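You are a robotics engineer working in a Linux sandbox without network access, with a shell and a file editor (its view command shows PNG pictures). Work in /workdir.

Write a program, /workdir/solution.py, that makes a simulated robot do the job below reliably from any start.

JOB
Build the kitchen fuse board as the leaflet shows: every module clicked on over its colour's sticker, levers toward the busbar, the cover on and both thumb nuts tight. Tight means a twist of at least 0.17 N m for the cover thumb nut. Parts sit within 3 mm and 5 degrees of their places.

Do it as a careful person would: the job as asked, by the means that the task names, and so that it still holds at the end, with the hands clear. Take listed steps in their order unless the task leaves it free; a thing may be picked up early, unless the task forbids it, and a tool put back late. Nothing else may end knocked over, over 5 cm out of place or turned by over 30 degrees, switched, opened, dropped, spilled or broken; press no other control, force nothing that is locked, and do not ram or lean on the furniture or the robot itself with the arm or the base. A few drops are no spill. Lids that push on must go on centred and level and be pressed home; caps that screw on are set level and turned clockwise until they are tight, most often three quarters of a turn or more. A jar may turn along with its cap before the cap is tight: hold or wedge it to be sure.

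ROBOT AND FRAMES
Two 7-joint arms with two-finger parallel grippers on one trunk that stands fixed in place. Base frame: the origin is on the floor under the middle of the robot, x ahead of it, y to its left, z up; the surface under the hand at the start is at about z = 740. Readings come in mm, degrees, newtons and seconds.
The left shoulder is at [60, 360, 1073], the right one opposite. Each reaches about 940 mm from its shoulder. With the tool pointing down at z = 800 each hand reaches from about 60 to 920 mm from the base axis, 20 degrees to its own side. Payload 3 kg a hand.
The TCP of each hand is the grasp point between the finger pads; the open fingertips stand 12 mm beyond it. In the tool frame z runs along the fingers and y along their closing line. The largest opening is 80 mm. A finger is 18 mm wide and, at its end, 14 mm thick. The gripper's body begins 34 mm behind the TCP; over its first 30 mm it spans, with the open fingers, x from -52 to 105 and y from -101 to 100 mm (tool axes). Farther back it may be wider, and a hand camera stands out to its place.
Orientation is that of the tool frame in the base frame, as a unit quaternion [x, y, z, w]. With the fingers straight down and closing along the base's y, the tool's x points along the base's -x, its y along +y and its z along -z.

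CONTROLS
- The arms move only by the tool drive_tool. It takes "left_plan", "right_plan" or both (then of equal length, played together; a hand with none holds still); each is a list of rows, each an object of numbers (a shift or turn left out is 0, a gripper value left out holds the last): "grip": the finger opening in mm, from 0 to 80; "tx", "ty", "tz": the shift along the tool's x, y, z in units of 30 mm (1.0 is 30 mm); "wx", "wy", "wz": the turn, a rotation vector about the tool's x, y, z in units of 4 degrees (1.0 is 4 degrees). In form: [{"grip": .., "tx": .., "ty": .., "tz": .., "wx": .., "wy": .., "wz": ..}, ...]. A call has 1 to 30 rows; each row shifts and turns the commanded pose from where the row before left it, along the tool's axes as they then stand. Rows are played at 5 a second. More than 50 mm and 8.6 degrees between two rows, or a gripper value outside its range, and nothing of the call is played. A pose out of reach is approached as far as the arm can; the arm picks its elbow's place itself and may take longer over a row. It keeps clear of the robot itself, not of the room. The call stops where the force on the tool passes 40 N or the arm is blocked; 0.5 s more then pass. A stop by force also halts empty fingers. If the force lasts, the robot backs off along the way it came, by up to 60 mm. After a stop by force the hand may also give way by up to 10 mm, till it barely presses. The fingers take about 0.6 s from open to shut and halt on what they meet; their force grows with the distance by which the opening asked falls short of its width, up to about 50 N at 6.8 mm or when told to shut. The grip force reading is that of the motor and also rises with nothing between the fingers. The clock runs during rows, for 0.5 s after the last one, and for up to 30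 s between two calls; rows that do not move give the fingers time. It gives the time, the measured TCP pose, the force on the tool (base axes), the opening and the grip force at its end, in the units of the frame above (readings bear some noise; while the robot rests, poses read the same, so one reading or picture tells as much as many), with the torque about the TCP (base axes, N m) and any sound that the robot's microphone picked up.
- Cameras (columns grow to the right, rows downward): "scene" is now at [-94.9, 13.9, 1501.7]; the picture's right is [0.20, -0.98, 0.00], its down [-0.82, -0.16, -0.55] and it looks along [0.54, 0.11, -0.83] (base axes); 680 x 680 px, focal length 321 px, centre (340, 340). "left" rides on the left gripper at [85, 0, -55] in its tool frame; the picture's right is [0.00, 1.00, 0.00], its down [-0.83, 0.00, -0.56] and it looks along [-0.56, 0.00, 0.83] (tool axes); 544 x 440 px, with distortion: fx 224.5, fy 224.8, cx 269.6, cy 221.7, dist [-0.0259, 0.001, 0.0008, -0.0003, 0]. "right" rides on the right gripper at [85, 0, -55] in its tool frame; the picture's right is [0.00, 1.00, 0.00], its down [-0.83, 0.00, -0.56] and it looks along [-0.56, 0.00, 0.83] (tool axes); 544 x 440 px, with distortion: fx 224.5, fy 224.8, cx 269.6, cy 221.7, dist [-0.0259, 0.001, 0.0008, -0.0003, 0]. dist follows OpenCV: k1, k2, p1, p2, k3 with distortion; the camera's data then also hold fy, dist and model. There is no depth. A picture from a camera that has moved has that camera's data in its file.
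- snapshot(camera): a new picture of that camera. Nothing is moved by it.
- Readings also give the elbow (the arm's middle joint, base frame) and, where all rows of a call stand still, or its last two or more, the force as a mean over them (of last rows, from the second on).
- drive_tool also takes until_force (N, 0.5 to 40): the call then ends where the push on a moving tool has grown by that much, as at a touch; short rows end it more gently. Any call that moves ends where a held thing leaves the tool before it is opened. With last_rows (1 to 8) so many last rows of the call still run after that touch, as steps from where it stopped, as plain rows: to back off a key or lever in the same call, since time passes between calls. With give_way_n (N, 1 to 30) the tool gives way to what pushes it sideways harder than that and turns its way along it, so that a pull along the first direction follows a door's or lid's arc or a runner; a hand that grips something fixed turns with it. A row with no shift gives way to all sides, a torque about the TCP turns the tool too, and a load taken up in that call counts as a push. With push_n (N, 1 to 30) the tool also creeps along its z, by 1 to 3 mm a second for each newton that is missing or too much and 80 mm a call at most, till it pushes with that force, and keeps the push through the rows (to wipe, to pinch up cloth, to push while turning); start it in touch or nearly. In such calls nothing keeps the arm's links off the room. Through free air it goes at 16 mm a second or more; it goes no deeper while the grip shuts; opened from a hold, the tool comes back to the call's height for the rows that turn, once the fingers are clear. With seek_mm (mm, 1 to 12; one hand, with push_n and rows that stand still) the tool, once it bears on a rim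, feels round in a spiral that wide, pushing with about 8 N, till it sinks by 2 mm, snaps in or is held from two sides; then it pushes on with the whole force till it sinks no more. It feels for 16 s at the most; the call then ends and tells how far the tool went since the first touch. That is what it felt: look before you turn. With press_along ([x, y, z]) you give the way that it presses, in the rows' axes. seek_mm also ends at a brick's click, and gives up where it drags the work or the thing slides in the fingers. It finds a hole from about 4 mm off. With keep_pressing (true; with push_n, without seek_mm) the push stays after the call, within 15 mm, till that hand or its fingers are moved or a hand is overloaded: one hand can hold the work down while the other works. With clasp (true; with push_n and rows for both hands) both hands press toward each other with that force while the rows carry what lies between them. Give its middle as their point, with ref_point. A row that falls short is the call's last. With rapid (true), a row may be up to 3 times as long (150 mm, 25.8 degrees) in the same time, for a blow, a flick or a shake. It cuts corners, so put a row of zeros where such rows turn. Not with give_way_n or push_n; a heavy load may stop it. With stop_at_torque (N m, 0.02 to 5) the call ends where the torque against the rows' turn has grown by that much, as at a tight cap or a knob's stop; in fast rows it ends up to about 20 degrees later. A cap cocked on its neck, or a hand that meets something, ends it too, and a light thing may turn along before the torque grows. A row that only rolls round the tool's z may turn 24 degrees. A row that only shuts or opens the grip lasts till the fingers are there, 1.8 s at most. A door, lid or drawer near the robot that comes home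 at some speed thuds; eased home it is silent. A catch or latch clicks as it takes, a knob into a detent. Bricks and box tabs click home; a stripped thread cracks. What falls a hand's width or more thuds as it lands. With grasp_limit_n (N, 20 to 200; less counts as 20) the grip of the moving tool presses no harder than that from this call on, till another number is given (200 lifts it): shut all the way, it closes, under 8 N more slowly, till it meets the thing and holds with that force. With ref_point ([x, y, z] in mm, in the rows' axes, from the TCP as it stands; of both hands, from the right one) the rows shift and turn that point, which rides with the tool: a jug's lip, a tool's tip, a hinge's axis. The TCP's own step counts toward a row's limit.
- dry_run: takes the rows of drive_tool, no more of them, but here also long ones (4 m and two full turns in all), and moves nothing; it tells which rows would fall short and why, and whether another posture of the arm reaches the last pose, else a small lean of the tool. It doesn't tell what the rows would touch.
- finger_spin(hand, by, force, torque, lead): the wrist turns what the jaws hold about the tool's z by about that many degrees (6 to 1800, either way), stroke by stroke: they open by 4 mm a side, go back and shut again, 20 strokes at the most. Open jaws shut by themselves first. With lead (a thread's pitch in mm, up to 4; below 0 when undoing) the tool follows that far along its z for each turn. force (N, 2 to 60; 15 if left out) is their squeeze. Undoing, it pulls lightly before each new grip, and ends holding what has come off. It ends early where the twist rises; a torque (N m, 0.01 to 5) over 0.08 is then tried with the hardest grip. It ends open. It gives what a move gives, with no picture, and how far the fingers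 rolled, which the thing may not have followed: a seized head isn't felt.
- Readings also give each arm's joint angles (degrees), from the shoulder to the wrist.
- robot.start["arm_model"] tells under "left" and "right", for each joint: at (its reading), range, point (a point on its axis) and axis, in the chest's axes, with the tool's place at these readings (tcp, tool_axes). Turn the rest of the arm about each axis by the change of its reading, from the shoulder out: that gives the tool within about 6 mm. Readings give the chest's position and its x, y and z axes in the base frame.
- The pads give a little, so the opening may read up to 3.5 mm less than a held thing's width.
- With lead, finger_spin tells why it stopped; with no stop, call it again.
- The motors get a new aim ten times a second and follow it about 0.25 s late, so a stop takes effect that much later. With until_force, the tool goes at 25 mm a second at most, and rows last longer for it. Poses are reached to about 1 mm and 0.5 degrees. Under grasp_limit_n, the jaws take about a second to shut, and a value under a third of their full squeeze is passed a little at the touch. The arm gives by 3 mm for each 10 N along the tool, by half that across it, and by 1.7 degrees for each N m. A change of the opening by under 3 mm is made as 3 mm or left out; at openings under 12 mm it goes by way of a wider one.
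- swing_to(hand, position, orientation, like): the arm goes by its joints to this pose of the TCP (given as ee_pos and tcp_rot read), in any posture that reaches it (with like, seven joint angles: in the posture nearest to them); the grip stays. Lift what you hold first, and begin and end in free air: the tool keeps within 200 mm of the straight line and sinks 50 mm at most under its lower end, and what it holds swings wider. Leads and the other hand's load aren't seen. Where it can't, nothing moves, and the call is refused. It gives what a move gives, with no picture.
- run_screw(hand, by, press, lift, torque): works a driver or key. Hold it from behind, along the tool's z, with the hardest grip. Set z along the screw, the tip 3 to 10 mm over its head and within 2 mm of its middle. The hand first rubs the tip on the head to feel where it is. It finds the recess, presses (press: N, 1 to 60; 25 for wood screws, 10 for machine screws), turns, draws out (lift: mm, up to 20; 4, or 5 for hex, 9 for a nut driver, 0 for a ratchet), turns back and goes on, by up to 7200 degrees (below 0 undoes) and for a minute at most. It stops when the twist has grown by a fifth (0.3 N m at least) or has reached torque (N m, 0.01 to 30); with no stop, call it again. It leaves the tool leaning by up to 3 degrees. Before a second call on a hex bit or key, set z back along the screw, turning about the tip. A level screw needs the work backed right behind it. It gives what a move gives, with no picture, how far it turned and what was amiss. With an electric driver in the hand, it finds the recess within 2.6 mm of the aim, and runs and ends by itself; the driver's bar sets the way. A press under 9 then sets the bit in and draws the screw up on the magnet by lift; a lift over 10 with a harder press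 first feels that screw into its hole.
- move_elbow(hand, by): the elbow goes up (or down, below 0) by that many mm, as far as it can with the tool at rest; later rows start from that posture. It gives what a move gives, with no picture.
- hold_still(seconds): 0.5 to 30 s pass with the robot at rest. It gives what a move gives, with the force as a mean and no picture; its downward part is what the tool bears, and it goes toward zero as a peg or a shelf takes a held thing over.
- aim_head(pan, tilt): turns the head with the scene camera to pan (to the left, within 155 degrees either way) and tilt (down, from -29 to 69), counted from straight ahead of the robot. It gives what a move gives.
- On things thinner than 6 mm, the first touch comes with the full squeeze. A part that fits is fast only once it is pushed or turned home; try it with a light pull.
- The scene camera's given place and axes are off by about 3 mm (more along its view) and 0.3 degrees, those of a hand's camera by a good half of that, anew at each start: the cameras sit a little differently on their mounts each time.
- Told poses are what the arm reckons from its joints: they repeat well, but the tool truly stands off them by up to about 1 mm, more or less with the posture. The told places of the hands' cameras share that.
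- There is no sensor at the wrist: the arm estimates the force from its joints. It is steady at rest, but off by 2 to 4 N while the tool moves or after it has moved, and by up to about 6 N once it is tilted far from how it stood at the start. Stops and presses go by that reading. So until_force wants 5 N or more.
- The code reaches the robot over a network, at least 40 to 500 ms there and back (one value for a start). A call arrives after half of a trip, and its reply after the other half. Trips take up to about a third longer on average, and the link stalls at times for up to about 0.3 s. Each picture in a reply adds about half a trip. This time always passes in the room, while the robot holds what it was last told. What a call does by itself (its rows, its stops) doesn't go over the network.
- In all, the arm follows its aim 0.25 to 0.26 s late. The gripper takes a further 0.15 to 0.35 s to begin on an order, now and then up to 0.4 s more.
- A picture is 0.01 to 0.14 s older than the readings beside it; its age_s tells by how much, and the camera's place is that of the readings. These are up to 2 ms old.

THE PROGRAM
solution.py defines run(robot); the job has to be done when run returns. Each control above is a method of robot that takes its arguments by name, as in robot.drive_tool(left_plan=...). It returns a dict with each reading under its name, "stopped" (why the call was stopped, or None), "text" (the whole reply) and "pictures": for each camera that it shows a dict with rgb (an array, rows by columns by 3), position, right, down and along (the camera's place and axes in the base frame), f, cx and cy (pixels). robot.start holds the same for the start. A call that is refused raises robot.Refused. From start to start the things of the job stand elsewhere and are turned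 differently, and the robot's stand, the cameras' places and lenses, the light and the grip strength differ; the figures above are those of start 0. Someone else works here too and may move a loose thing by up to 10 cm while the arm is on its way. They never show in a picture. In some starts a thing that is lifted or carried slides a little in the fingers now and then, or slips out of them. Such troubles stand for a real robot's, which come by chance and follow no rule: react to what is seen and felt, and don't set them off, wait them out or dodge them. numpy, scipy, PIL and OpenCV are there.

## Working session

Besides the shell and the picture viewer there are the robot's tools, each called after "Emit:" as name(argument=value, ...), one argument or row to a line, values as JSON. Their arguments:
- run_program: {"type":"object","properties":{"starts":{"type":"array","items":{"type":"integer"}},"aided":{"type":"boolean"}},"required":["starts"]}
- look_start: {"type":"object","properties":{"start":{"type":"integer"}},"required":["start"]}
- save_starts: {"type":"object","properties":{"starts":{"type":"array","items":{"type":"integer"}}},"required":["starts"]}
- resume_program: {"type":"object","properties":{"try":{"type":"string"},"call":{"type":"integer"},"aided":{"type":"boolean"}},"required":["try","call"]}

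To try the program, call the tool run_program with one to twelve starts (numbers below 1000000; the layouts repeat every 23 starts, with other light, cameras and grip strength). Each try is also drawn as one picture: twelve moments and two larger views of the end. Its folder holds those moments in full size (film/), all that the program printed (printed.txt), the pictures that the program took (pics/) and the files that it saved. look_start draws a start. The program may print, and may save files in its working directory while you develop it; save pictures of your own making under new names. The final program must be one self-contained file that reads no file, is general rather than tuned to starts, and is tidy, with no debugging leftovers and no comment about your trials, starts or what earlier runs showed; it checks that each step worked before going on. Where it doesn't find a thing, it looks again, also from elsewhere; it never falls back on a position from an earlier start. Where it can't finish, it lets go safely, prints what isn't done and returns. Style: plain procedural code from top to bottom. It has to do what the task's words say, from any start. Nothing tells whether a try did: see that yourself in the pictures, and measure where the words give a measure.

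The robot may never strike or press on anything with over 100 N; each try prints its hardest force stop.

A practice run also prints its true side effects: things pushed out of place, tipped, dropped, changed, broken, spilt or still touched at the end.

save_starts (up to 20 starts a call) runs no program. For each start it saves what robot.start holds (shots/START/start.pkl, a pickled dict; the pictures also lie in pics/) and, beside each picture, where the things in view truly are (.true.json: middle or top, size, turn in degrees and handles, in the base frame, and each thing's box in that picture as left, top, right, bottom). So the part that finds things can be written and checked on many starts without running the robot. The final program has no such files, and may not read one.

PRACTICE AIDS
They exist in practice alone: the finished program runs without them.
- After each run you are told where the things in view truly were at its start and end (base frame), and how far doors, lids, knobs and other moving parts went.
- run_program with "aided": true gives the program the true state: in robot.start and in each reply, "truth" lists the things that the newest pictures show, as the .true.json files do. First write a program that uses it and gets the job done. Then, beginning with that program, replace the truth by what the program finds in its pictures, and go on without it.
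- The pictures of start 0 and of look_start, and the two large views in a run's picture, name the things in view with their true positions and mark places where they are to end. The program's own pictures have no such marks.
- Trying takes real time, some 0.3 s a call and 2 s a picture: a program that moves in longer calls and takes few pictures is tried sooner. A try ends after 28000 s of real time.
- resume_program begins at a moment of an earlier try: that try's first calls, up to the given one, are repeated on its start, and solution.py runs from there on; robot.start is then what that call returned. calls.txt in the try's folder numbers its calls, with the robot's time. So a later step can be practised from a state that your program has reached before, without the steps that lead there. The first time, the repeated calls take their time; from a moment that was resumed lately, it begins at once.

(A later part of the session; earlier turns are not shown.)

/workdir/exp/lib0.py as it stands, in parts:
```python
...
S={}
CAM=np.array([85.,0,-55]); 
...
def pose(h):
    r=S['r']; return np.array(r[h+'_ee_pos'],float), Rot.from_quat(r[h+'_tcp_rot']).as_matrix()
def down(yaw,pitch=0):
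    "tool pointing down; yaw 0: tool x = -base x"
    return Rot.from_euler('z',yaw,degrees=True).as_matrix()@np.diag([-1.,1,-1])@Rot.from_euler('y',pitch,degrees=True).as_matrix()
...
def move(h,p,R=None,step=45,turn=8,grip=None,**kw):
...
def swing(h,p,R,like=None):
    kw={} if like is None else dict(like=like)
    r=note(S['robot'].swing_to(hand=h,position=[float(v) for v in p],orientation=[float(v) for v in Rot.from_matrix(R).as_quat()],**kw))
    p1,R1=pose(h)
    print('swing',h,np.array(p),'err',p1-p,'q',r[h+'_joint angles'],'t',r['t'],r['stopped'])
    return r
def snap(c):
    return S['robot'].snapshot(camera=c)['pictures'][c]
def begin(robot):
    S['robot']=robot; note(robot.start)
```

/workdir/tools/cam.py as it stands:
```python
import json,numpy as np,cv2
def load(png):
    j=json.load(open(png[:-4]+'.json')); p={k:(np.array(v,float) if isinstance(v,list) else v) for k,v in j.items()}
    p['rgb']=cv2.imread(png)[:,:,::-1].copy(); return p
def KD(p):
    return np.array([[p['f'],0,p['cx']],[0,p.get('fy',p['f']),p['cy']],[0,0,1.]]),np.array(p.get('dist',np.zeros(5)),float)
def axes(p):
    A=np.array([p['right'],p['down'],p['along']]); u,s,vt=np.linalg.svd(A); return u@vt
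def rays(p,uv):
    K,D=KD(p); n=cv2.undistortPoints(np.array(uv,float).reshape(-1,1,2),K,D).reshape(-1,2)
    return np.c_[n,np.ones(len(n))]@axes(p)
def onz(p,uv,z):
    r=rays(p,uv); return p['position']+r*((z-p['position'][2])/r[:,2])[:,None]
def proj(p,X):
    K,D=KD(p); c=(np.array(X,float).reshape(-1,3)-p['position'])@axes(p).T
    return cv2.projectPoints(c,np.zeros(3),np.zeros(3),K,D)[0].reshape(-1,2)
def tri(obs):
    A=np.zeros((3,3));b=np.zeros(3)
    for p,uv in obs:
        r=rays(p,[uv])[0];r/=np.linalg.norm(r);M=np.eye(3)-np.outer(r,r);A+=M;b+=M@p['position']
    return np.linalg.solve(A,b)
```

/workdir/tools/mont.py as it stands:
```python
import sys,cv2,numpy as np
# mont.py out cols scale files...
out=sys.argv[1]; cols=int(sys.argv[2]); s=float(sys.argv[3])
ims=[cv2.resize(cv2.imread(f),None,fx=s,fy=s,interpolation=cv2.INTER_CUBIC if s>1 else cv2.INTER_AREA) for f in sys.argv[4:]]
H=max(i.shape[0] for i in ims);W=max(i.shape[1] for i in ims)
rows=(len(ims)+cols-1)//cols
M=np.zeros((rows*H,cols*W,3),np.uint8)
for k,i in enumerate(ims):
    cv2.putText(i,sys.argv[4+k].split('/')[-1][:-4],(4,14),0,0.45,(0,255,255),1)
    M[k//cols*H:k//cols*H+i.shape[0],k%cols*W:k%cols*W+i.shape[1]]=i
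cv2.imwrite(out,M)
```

View /workdir/view/a.png

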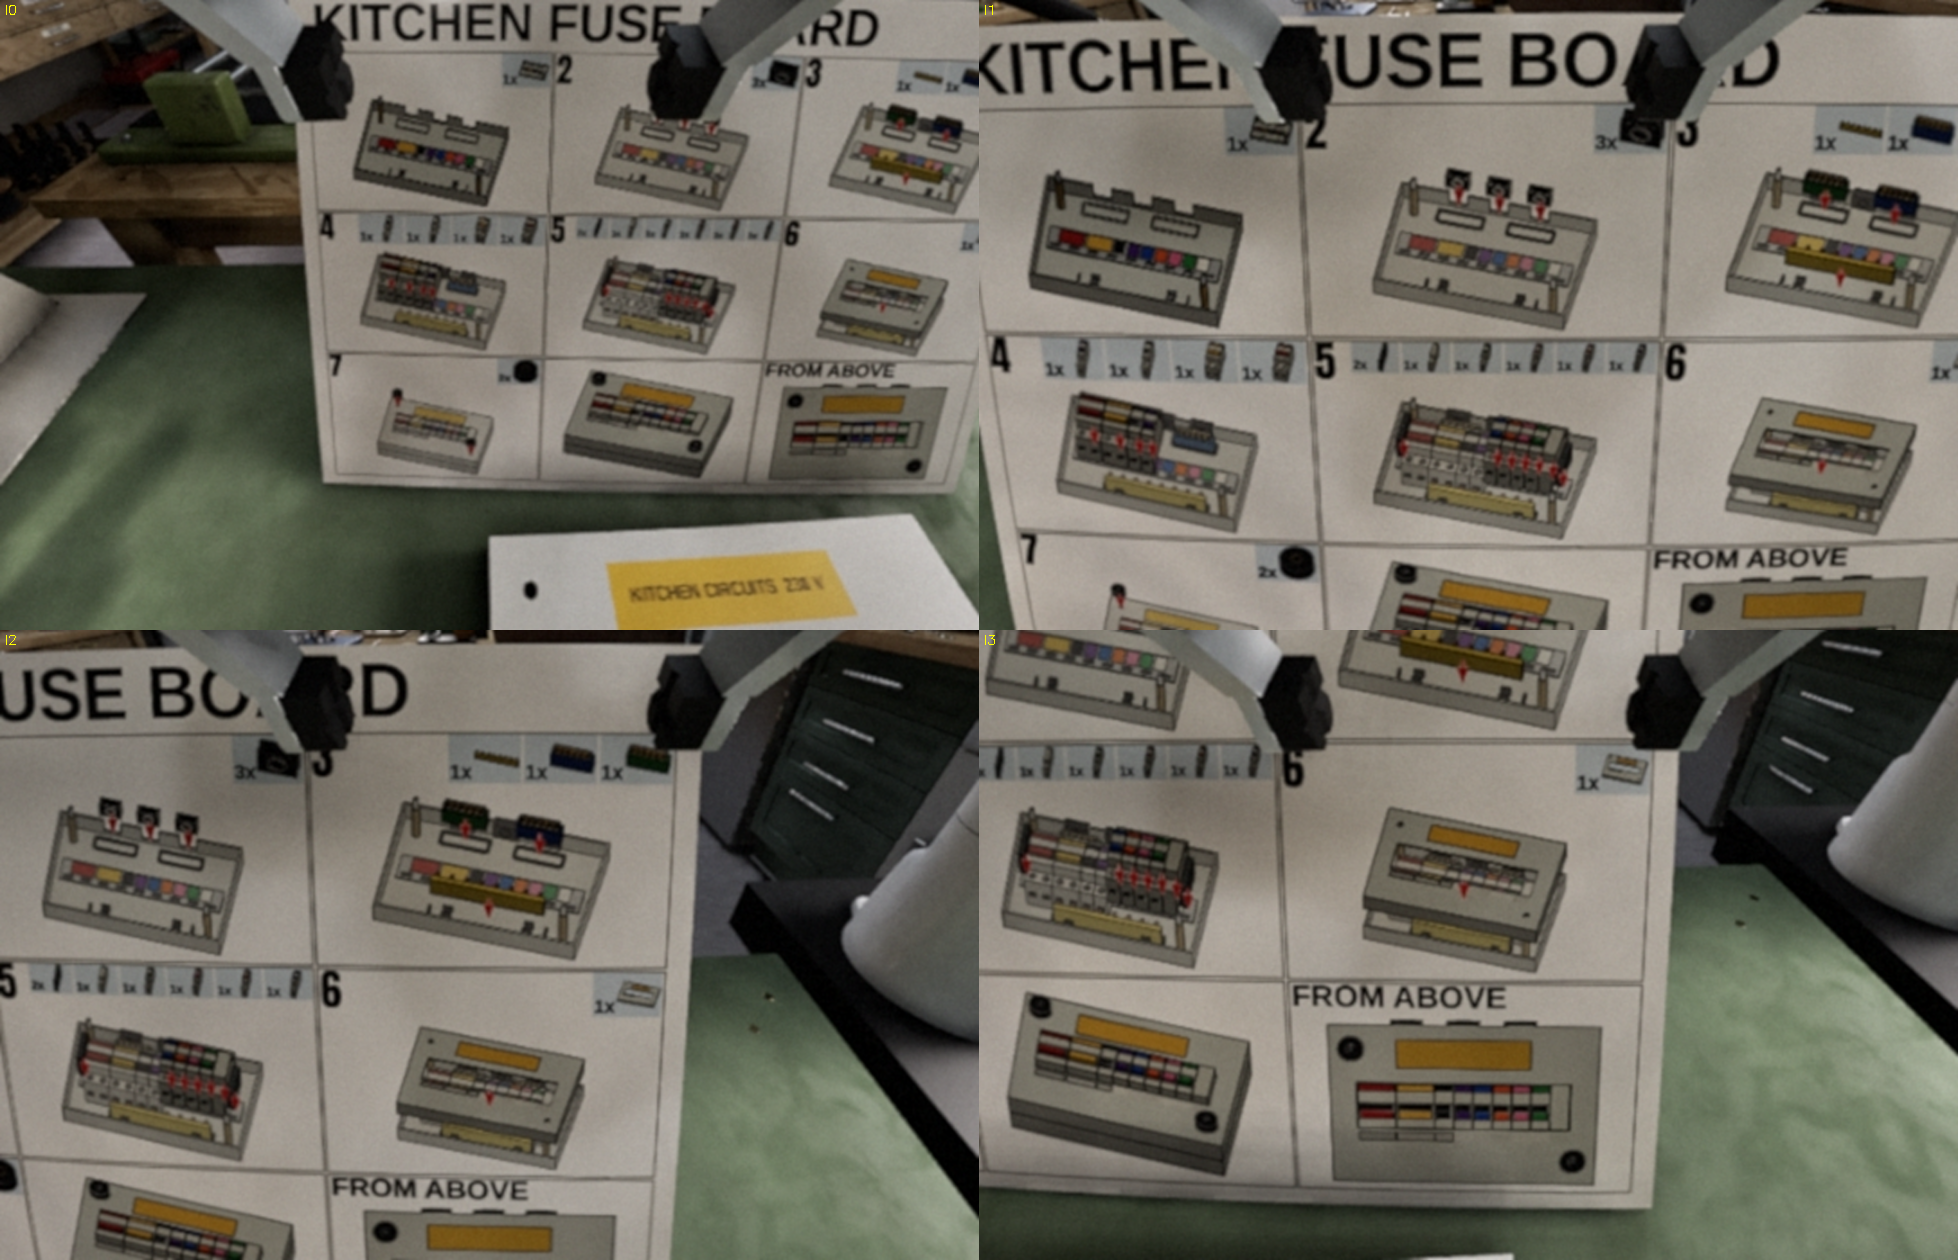

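```bash
cd /workdir; cat >> exp/lib0.py <<'E'
def look(h,target,dist,yaw,pitch,name=None,zmin=825):
    R=down(yaw,pitch); al=R@np.array([-.56,0,.83])
    c=np.array(target)-al*dist; p=c-R@CAM
    if p[2]<zmin: p=p-al*(zmin-p[2])/-al[2]
    p0,R0=pose(h)
    move(h,p,R)
    pic=snap(h)
    if name:
        cv2.imwrite(name+'.png',pic['rgb'][:,:,::-1])
        json.dump({k:(v.tolist() if hasattr(v,'tolist') else v) for k,v in pic.items() if k!='rgb'},open(name+'.json','w'))
    return pic
E
cat > exp/e2.py <<'E'
def run(robot):
    begin(robot)
    swing('right',[250,-450,1150],down(0))
    h='left'
    k=0
    for yaw in (90,0,-90,-180):
        for pitch in (34,0):
            for x in (480,555,630):
                for y in ((85,165) if pitch==34 and yaw==0 else (125,)):
                    look(h,[x,y,745],130,yaw,pitch,'c%02d'%k,zmin=835); k+=1
    move(h,[500,200,950],down(-90))
    for nm,t,zm in (('grom',[599,337,751],785),('earth',[469,285,750],790),('nut',[395,299,748],780),('bus',[338,178,753],800),('neut',[250,184,750],790),('blue',[355,51,777],835),('red',[354,-53,760],835),('yel',[245,-46,760],835)):
        for j,(yaw,pitch) in enumerate(((-170,-10),(-90,-10),(-90,30),(0,-10),(80,-10))):
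            if nm in('red','yel','blue') and yaw==80: continue
            R=down(yaw,pitch)
            p0,R0=pose(h); move(h,[p0[0],p0[1],max(p0[2],860)])
            look(h,t,110,yaw,pitch,nm+str(j),zmin=zm+25)
        p0,R0=pose(h); move(h,[p0[0],p0[1],900],down(-45))
E
cat exp/lib0.py exp/e2.py > solution.py
```

```text
(no output)
```

Emit:
run_program(
  starts=[0],
)

```text
start 0: the program ran to its end; ended at 219 s after 175 calls; force stops 0; side effects: none; picture: runs/004_start0/film.png
truly, at the start (base frame, mm): fuse board case middle [552.0, 125.0, 776.0], turned 177.0 degrees; cable entry grommet middle [640.0, 247.0, 751.0], turned 120.0 degrees; cable entry grommet middle [599.0, 337.0, 751.0], turned 61.0 degrees; cable entry grommet middle [307.0, 60.0, 751.0], turned 79.0 degrees; yellow busbar middle [338.0, 178.0, 753.0], turned -97.0 degrees; fuse board cover middle [571.0, -58.0, 754.0], turned -180.0 degrees; red isolator middle [354.0, -53.0, 758.0], turned -171.0 degrees; yellow safety trip middle [245.0, -46.0, 758.0], turned -46.0 degrees; black hob breaker middle [794.0, -4.0, 777.0], turned 169.0 degrees; purple oven breaker middle [788.0, 150.0, 777.0], turned 166.0 degrees; blue worktop breaker middle [355.0, 51.0, 777.0], turned 169.0 degrees; orange washer breaker middle [731.0, 272.0, 777.0], turned 168.0 degrees; pink fridge breaker middle [851.0, -17.0, 777.0], turned 161.0 degrees; green lighting breaker middle [715.0, 126.0, 777.0], turned -180.0 degrees; blanking module middle [874.0, 372.0, 749.0], turned 116.0 degrees; rail end stop middle [849.0, 270.0, 759.0], turned -165.0 degrees
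truly, at the end (base frame, mm): fuse board case middle [552.0, 125.0, 776.0], turned 177.0 degrees; cable entry grommet middle [640.0, 247.0, 751.0], turned 120.0 degrees; cable entry grommet middle [599.0, 337.0, 751.0], turned 61.0 degrees; cable entry grommet middle [307.0, 60.0, 751.0], turned 79.0 degrees; yellow busbar middle [338.0, 178.0, 753.0], turned -97.0 degrees; fuse board cover middle [571.0, -58.0, 754.0], turned -180.0 degrees; red isolator middle [354.0, -53.0, 758.0], turned -171.0 degrees; yellow safety trip middle [245.0, -46.0, 758.0], turned -46.0 degrees; black hob breaker middle [794.0, -4.0, 777.0], turned 169.0 degrees; purple oven breaker middle [788.0, 150.0, 777.0], turned 166.0 degrees; blue worktop breaker middle [355.0, 51.0, 777.0], turned 169.0 degrees; orange washer breaker middle [731.0, 272.0, 777.0], turned 168.0 degrees; pink fridge breaker middle [851.0, -17.0, 777.0], turned 161.0 degrees; green lighting breaker middle [715.0, 126.0, 777.0], turned -180.0 degrees; blanking module middle [874.0, 372.0, 749.0], turned 116.0 degrees; rail end stop middle [849.0, 270.0, 759.0], turned -165.0 degrees
49.9 900.1] err [-0.2  0.1 -0.1] 0.1 F [-0.7, 0.7, -0.5] q [-34.2, -60.2, 87.0, 147.6, 70.6, 66.8, -43.7] t 184.7 pics []
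move left [394.8 -45.8 860. ] err [0.3 0.7 0.1] 0.2 F [-1.1, 0.4, -1.2] q [-65.7, -45.6, 111.0, 123.7, 60.4, 62.3, -161.5] t 188.5 pics []
move left [395.1 -45.1 860.1] err [ 0.   0.2 -0.2] 0.2 F [-0.5, 0.3, -1.2] q [-65.6, -45.7, 110.9, 123.8, 60.5, 62.3, -161.3] t 189.5 pics []
move left [354.  -11.6 860. ] err [ 0.5 -0.3 -0.2] 0.3 F [0.5, 1.2, -0.4] q [-46.4, -49.0, 101.0, 140.4, 80.0, 53.1, -92.4] t 192.1 pics []
move left [354.5 -11.9 860. ] err [ 0.   0.1 -0.2] 0.4 F [0.4, 1.0, -0.5] q [-46.5, -48.9, 101.0, 140.4, 79.9, 53.1, -92.6] t 193.0 pics []
move left [354.  -85.8 860. ] err [ 0.2 -0.6  0.3] 0.3 F [-1.9, 0.9, -1.8] q [-58.0, -67.6, 106.3, 105.8, 43.6, 82.8, -60.4] t 194.9 pics []
move left [354.2 -86.4 860.3] err [-0.1  0.3  0. ] 0.2 F [-1.6, 1.5, -1.6] q [-58.0, -67.5, 106.3, 105.8, 43.7, 82.7, -60.4] t 195.8 pics []
move left [312.6 -53.  860. ] err [-0.1  0.4 -0.1] 0.4 F [-0.6, 0.1, -0.8] q [-35.0, -61.1, 100.9, 137.5, 73.6, 52.5, 15.7] t 199.3 pics []
move left [312.5 -52.6 900. ] err [-0.3 -0.2  0.5] 0.2 F [0.2, 0.1, -1.0] q [-37.8, -48.9, 95.9, 135.4, 61.4, 58.6, -27.9] t 201.2 pics []
move left [312.2 -52.8 900.5] err [ 0.1  0.1 -0.2] 0.3 F [0.2, 0.1, -1.0] q [-37.8, -48.9, 95.9, 135.4, 61.5, 58.5, -27.7] t 202.0 pics []
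move left [285.8 -38.8 860. ] err [-0.2  0.1 -0.1] 0.5 F [0.5, 1.3, 0.1] q [-52.1, -25.3, 113.1, 139.6, 49.5, 45.2, -148.3] t 205.8 pics []
move left [285.6 -38.7 860. ] err [0.1 0.  0. ] 0.4 F [0.4, 1.2, 0.1] q [-52.1, -25.4, 113.1, 139.6, 49.6, 45.2, -148.1] t 206.7 pics []
move left [245.   -4.6 860. ] err [ 0.2 -0.3  0.8] 0.1 F [-0.6, 0.4, -0.4] q [-24.2, -29.8, 96.9, 153.4, 72.2, 33.6, -79.5] t 209.5 pics []
move left [245.2  -4.9 860.8] err [-0.1  0.   0. ] 0.2 F [-0.8, 0.5, -0.5] q [-24.3, -29.7, 96.9, 153.3, 72.1, 33.7, -79.6] t 210.4 pics []
move left [245.  -78.8 860. ] err [-0.2  0.9 -0.6] 0.5 F [0.3, 2.1, -1.4] q [-52.4, -41.9, 119.7, 118.9, 24.9, 71.2, -39.4] t 212.7 pics []
move left [244.8 -77.9 860. ] err [ 0.2 -0.9  0.1] 0.4 F [-0.2, 2.1, -1.7] q [-53.2, -40.5, 120.7, 119.1, 23.7, 70.5, -38.7] t 213.6 pics []
move left [203.6 -46.  860. ] err [-0.   0.   0.6] 0.3 F [-1.1, 1.2, -0.7] q [-17.6, -43.9, 101.0, 147.6, 60.6, 38.7, 33.8] t 216.8 pics []
move left [203.6 -46.  900. ] err [ 0.3  0.3 -1.2] 0.5 F [-0.1, 1.4, -1.0] q [-14.5, -28.1, 89.7, 147.6, 44.7, 41.7, -6.5] t 218.8 pics []
```

```bash
cd /workdir; ls runs/004_start0 | head -30; ls runs/004_start0/* | wc -l; find runs/004_start0 -name 'c04*'; find . -name 'c04*'; cd runs/004_start0; python3 ../../tools/mont.py ../../view/a.png 2 1.8 c01.png c04.png c08.png c09.png
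```

```text
blue0.json
blue0.png
blue1.json
blue1.png
blue2.json
blue2.png
blue3.json
blue3.png
bus0.json
bus0.png
bus1.json
bus1.png
bus2.json
bus2.png
bus3.json
bus3.png
bus4.json
bus4.png
c00.json
c00.png
c01.json
c01.png
c02.json
c02.png
c03.json
c03.png
c04.json
c04.png
c05.json
c05.png
282
runs/004_start0/c04.png
runs/004_start0/c04.json
./runs/004_start0/c04.png
./runs/004_start0/c04.json
```

View /workdir/view/a.png

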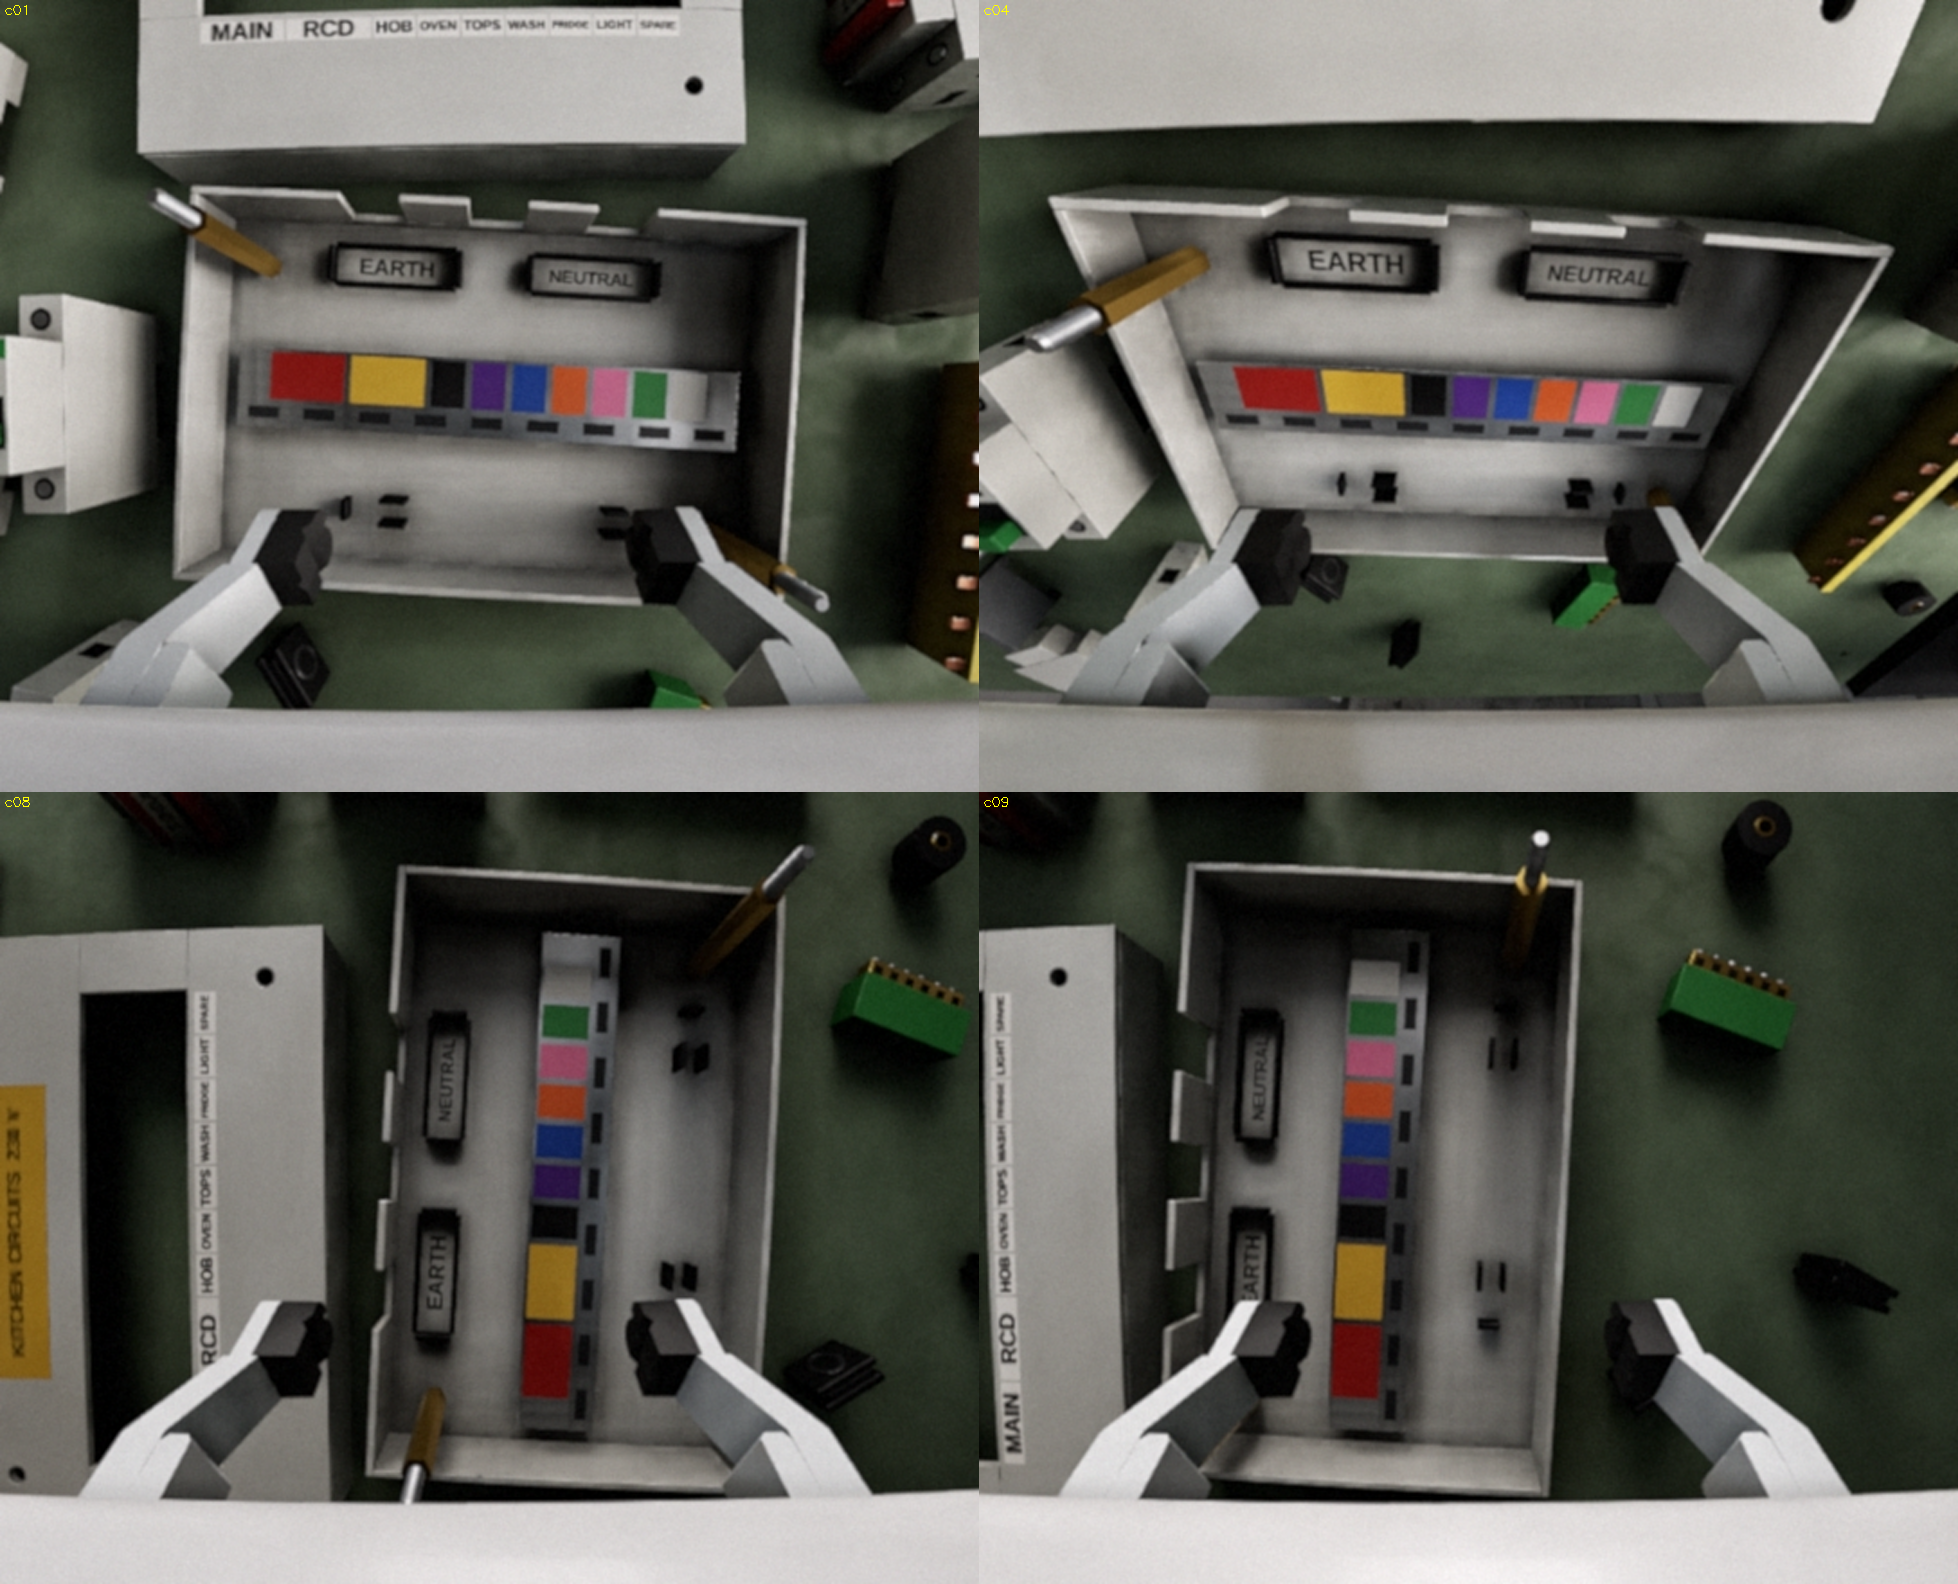

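```bash
cd /workdir; cat > tools/crop.py <<'E'
import sys; sys.path.insert(0,'/workdir/tools')
from cam import *
def crop(png,X,half_mm,size=380,gamma=0.6,up=True):
    "virtual camera aimed at X, z up"
    p=load(png) if isinstance(png,str) else png
    d=np.array(X,float)-p['position']; D=np.linalg.norm(d); a=d/D
    dn=np.array([0,0,-1.]) if abs(a[2])<0.97 else axes(p)[1]
    r=np.cross(dn,a); r/=np.linalg.norm(r); dn=np.cross(a,r)
    g=np.linspace(-half_mm,half_mm,size); U,V=np.meshgrid(g,g)
    P=np.array(X)+U[...,None]*r+V[...,None]*dn
    uv=proj(p,P.reshape(-1,3)).reshape(size,size,2).astype(np.float32)
    im=cv2.remap(p['rgb'],uv[...,0],uv[...,1],cv2.INTER_CUBIC)
    im=(255*(im/255.)**gamma).astype(np.uint8)
    v=dict(position=p['position'],right=r,down=dn,along=a,f=D*(size-1)/2/half_mm,cx=(size-1)/2,cy=(size-1)/2,rgb=im)
    return v
def grid(ims,cols):
    H=max(i.shape[0] for i in ims);W=max(i.shape[1] for i in ims)
    M=np.zeros(((len(ims)+cols-1)//cols*H,cols*W,3),np.uint8)
    for k,i in enumerate(ims): M[k//cols*H:k//cols*H+i.shape[0],k%cols*W:k%cols*W+i.shape[1]]=i
    return M
def save(f,im): cv2.imwrite(f,np.ascontiguousarray(im[:,:,::-1]))
E
python3 - <<'E'
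import sys; sys.path.insert(0,'/workdir/tools')
from crop import *
ims=[]
for nm,t,h,g in (('grom',[599,337,751],25,.4),('earth',[469,285,750],40,.6),('nut',[395,299,748],22,.4),('neut',[250,184,750],40,.6)):
    for j in range(5): ims.append(crop(f'runs/004_start0/{nm}{j}.png',t,h,gamma=g)['rgb'])
save('view/a.png',grid(ims,5))
ims=[]
for nm,t,h,g in (('bus',[338,178,753],80,.6),('blue',[355,51,777],65,.7),('red',[354,-53,760],65,.7),('yel',[245,-46,760],65,.7)):
    for j in range(4): ims.append(crop(f'runs/004_start0/{nm}{j}.png',t,h,gamma=g,size=440)['rgb'])
save('view/b.png',grid(ims,4))
E
```

```text
(no output)
```

View /workdir/view/a.png

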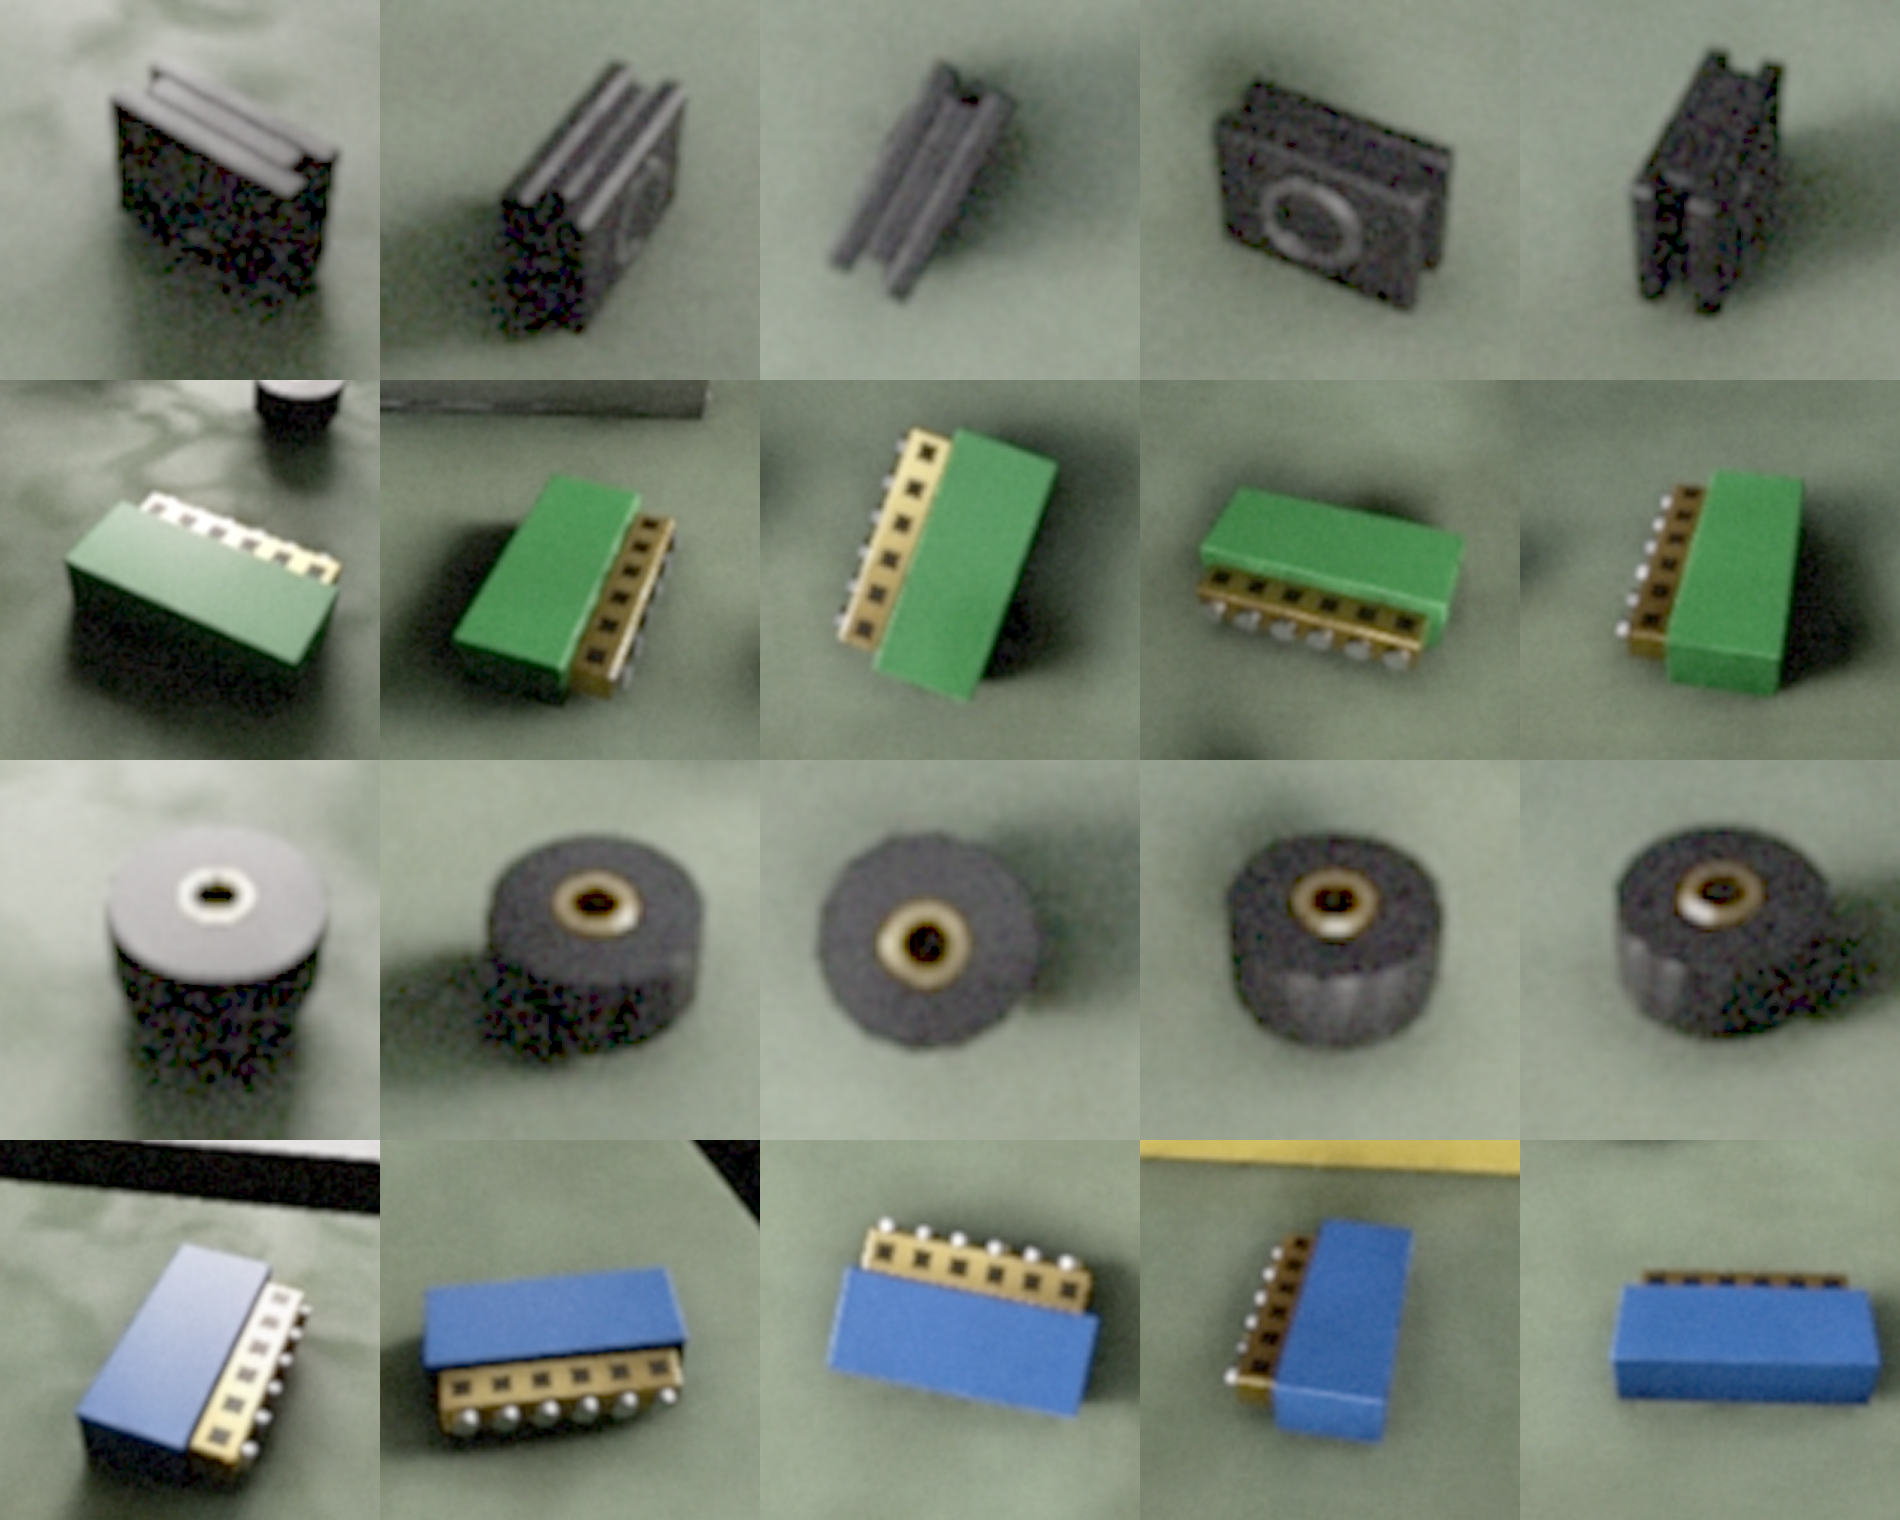

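View /workdir/view/b.png

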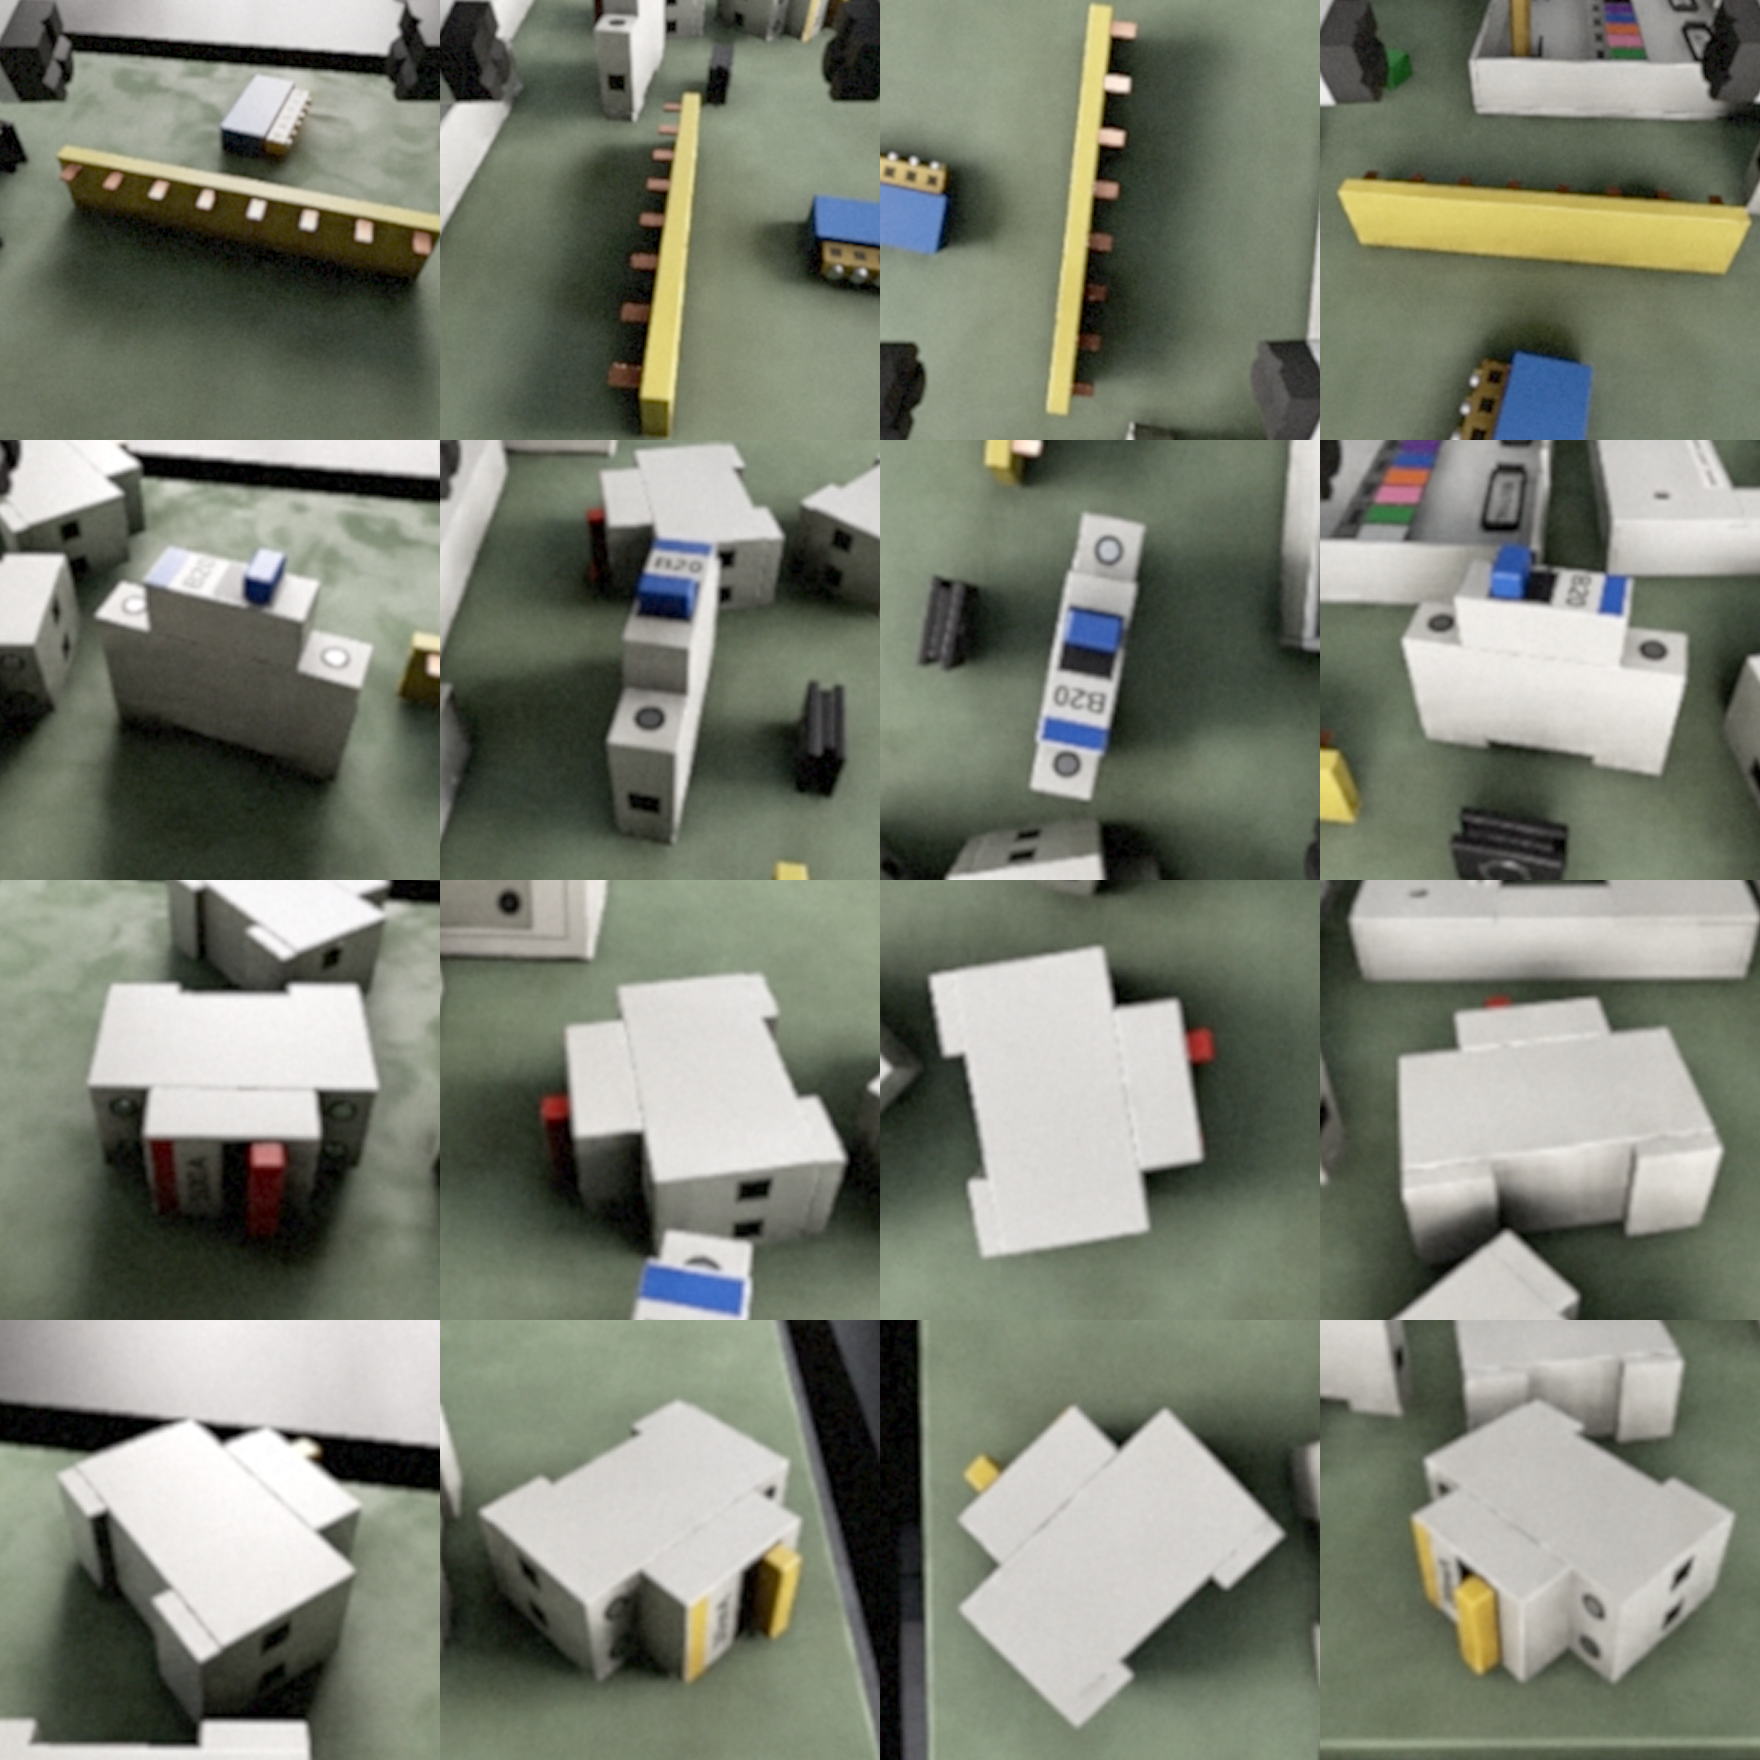

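```bash
cd /workdir; cat > exp/e3.py <<'E'
def keep(pic,name):
    cv2.imwrite(name+'.png',pic['rgb'][:,:,::-1])
    json.dump({k:(v.tolist() if hasattr(v,'tolist') else v) for k,v in pic.items() if k!='rgb'},open(name+'.json','w'))
def run(robot):
    begin(robot)
    # the left camera looks at the right hand
    move('right',[500,-60,1000],down(0))
    log={}
    for j,(yaw,g) in enumerate(((0,80),(90,80),(90,10),(45,10),(0,10),(-90,10),(-180,40))):
        move('right',[500,-60,1000],down(yaw),grip=g)
        R=down(-90,-56); al=R@np.array([-.56,0,.83])
        c=np.array([500,-60,1040])-al*260
        move('left',c-R@CAM,R)
        keep(snap('left'),'h%d'%j); keep(snap('right'),'f%d'%j)
        p,R=pose('right'); log[j]=(p.tolist(),R.tolist(),S['r']['right_opening'])
    json.dump(log,open('hand.json','w'))
    move('left',[500,300,1050],down(-30))
    move('right',[500,-60,1050],down(0),grip=80)
    swing('right',[250,-450,1150],down(0))
    h='left'
    for nm,t,zm in (('stop',[849,270,759],835),('blank',[874,372,749],800),('cov',[500,-58,768],840),('covb',[640,-58,768],840)):
        for j,(yaw,pitch) in enumerate(((-90,-10),(-90,20),(0,-20),(0,25),(80,-10))):
            if nm[:3]=='cov' and j in (1,4): continue
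            look(h,t,110,yaw,pitch,nm+str(j),zmin=zm)
        p0,R0=pose(h); move(h,[p0[0]-50,p0[1],900],down(-45))
E
cat exp/lib0.py exp/e3.py > solution.py
```

```text
(no output)
```

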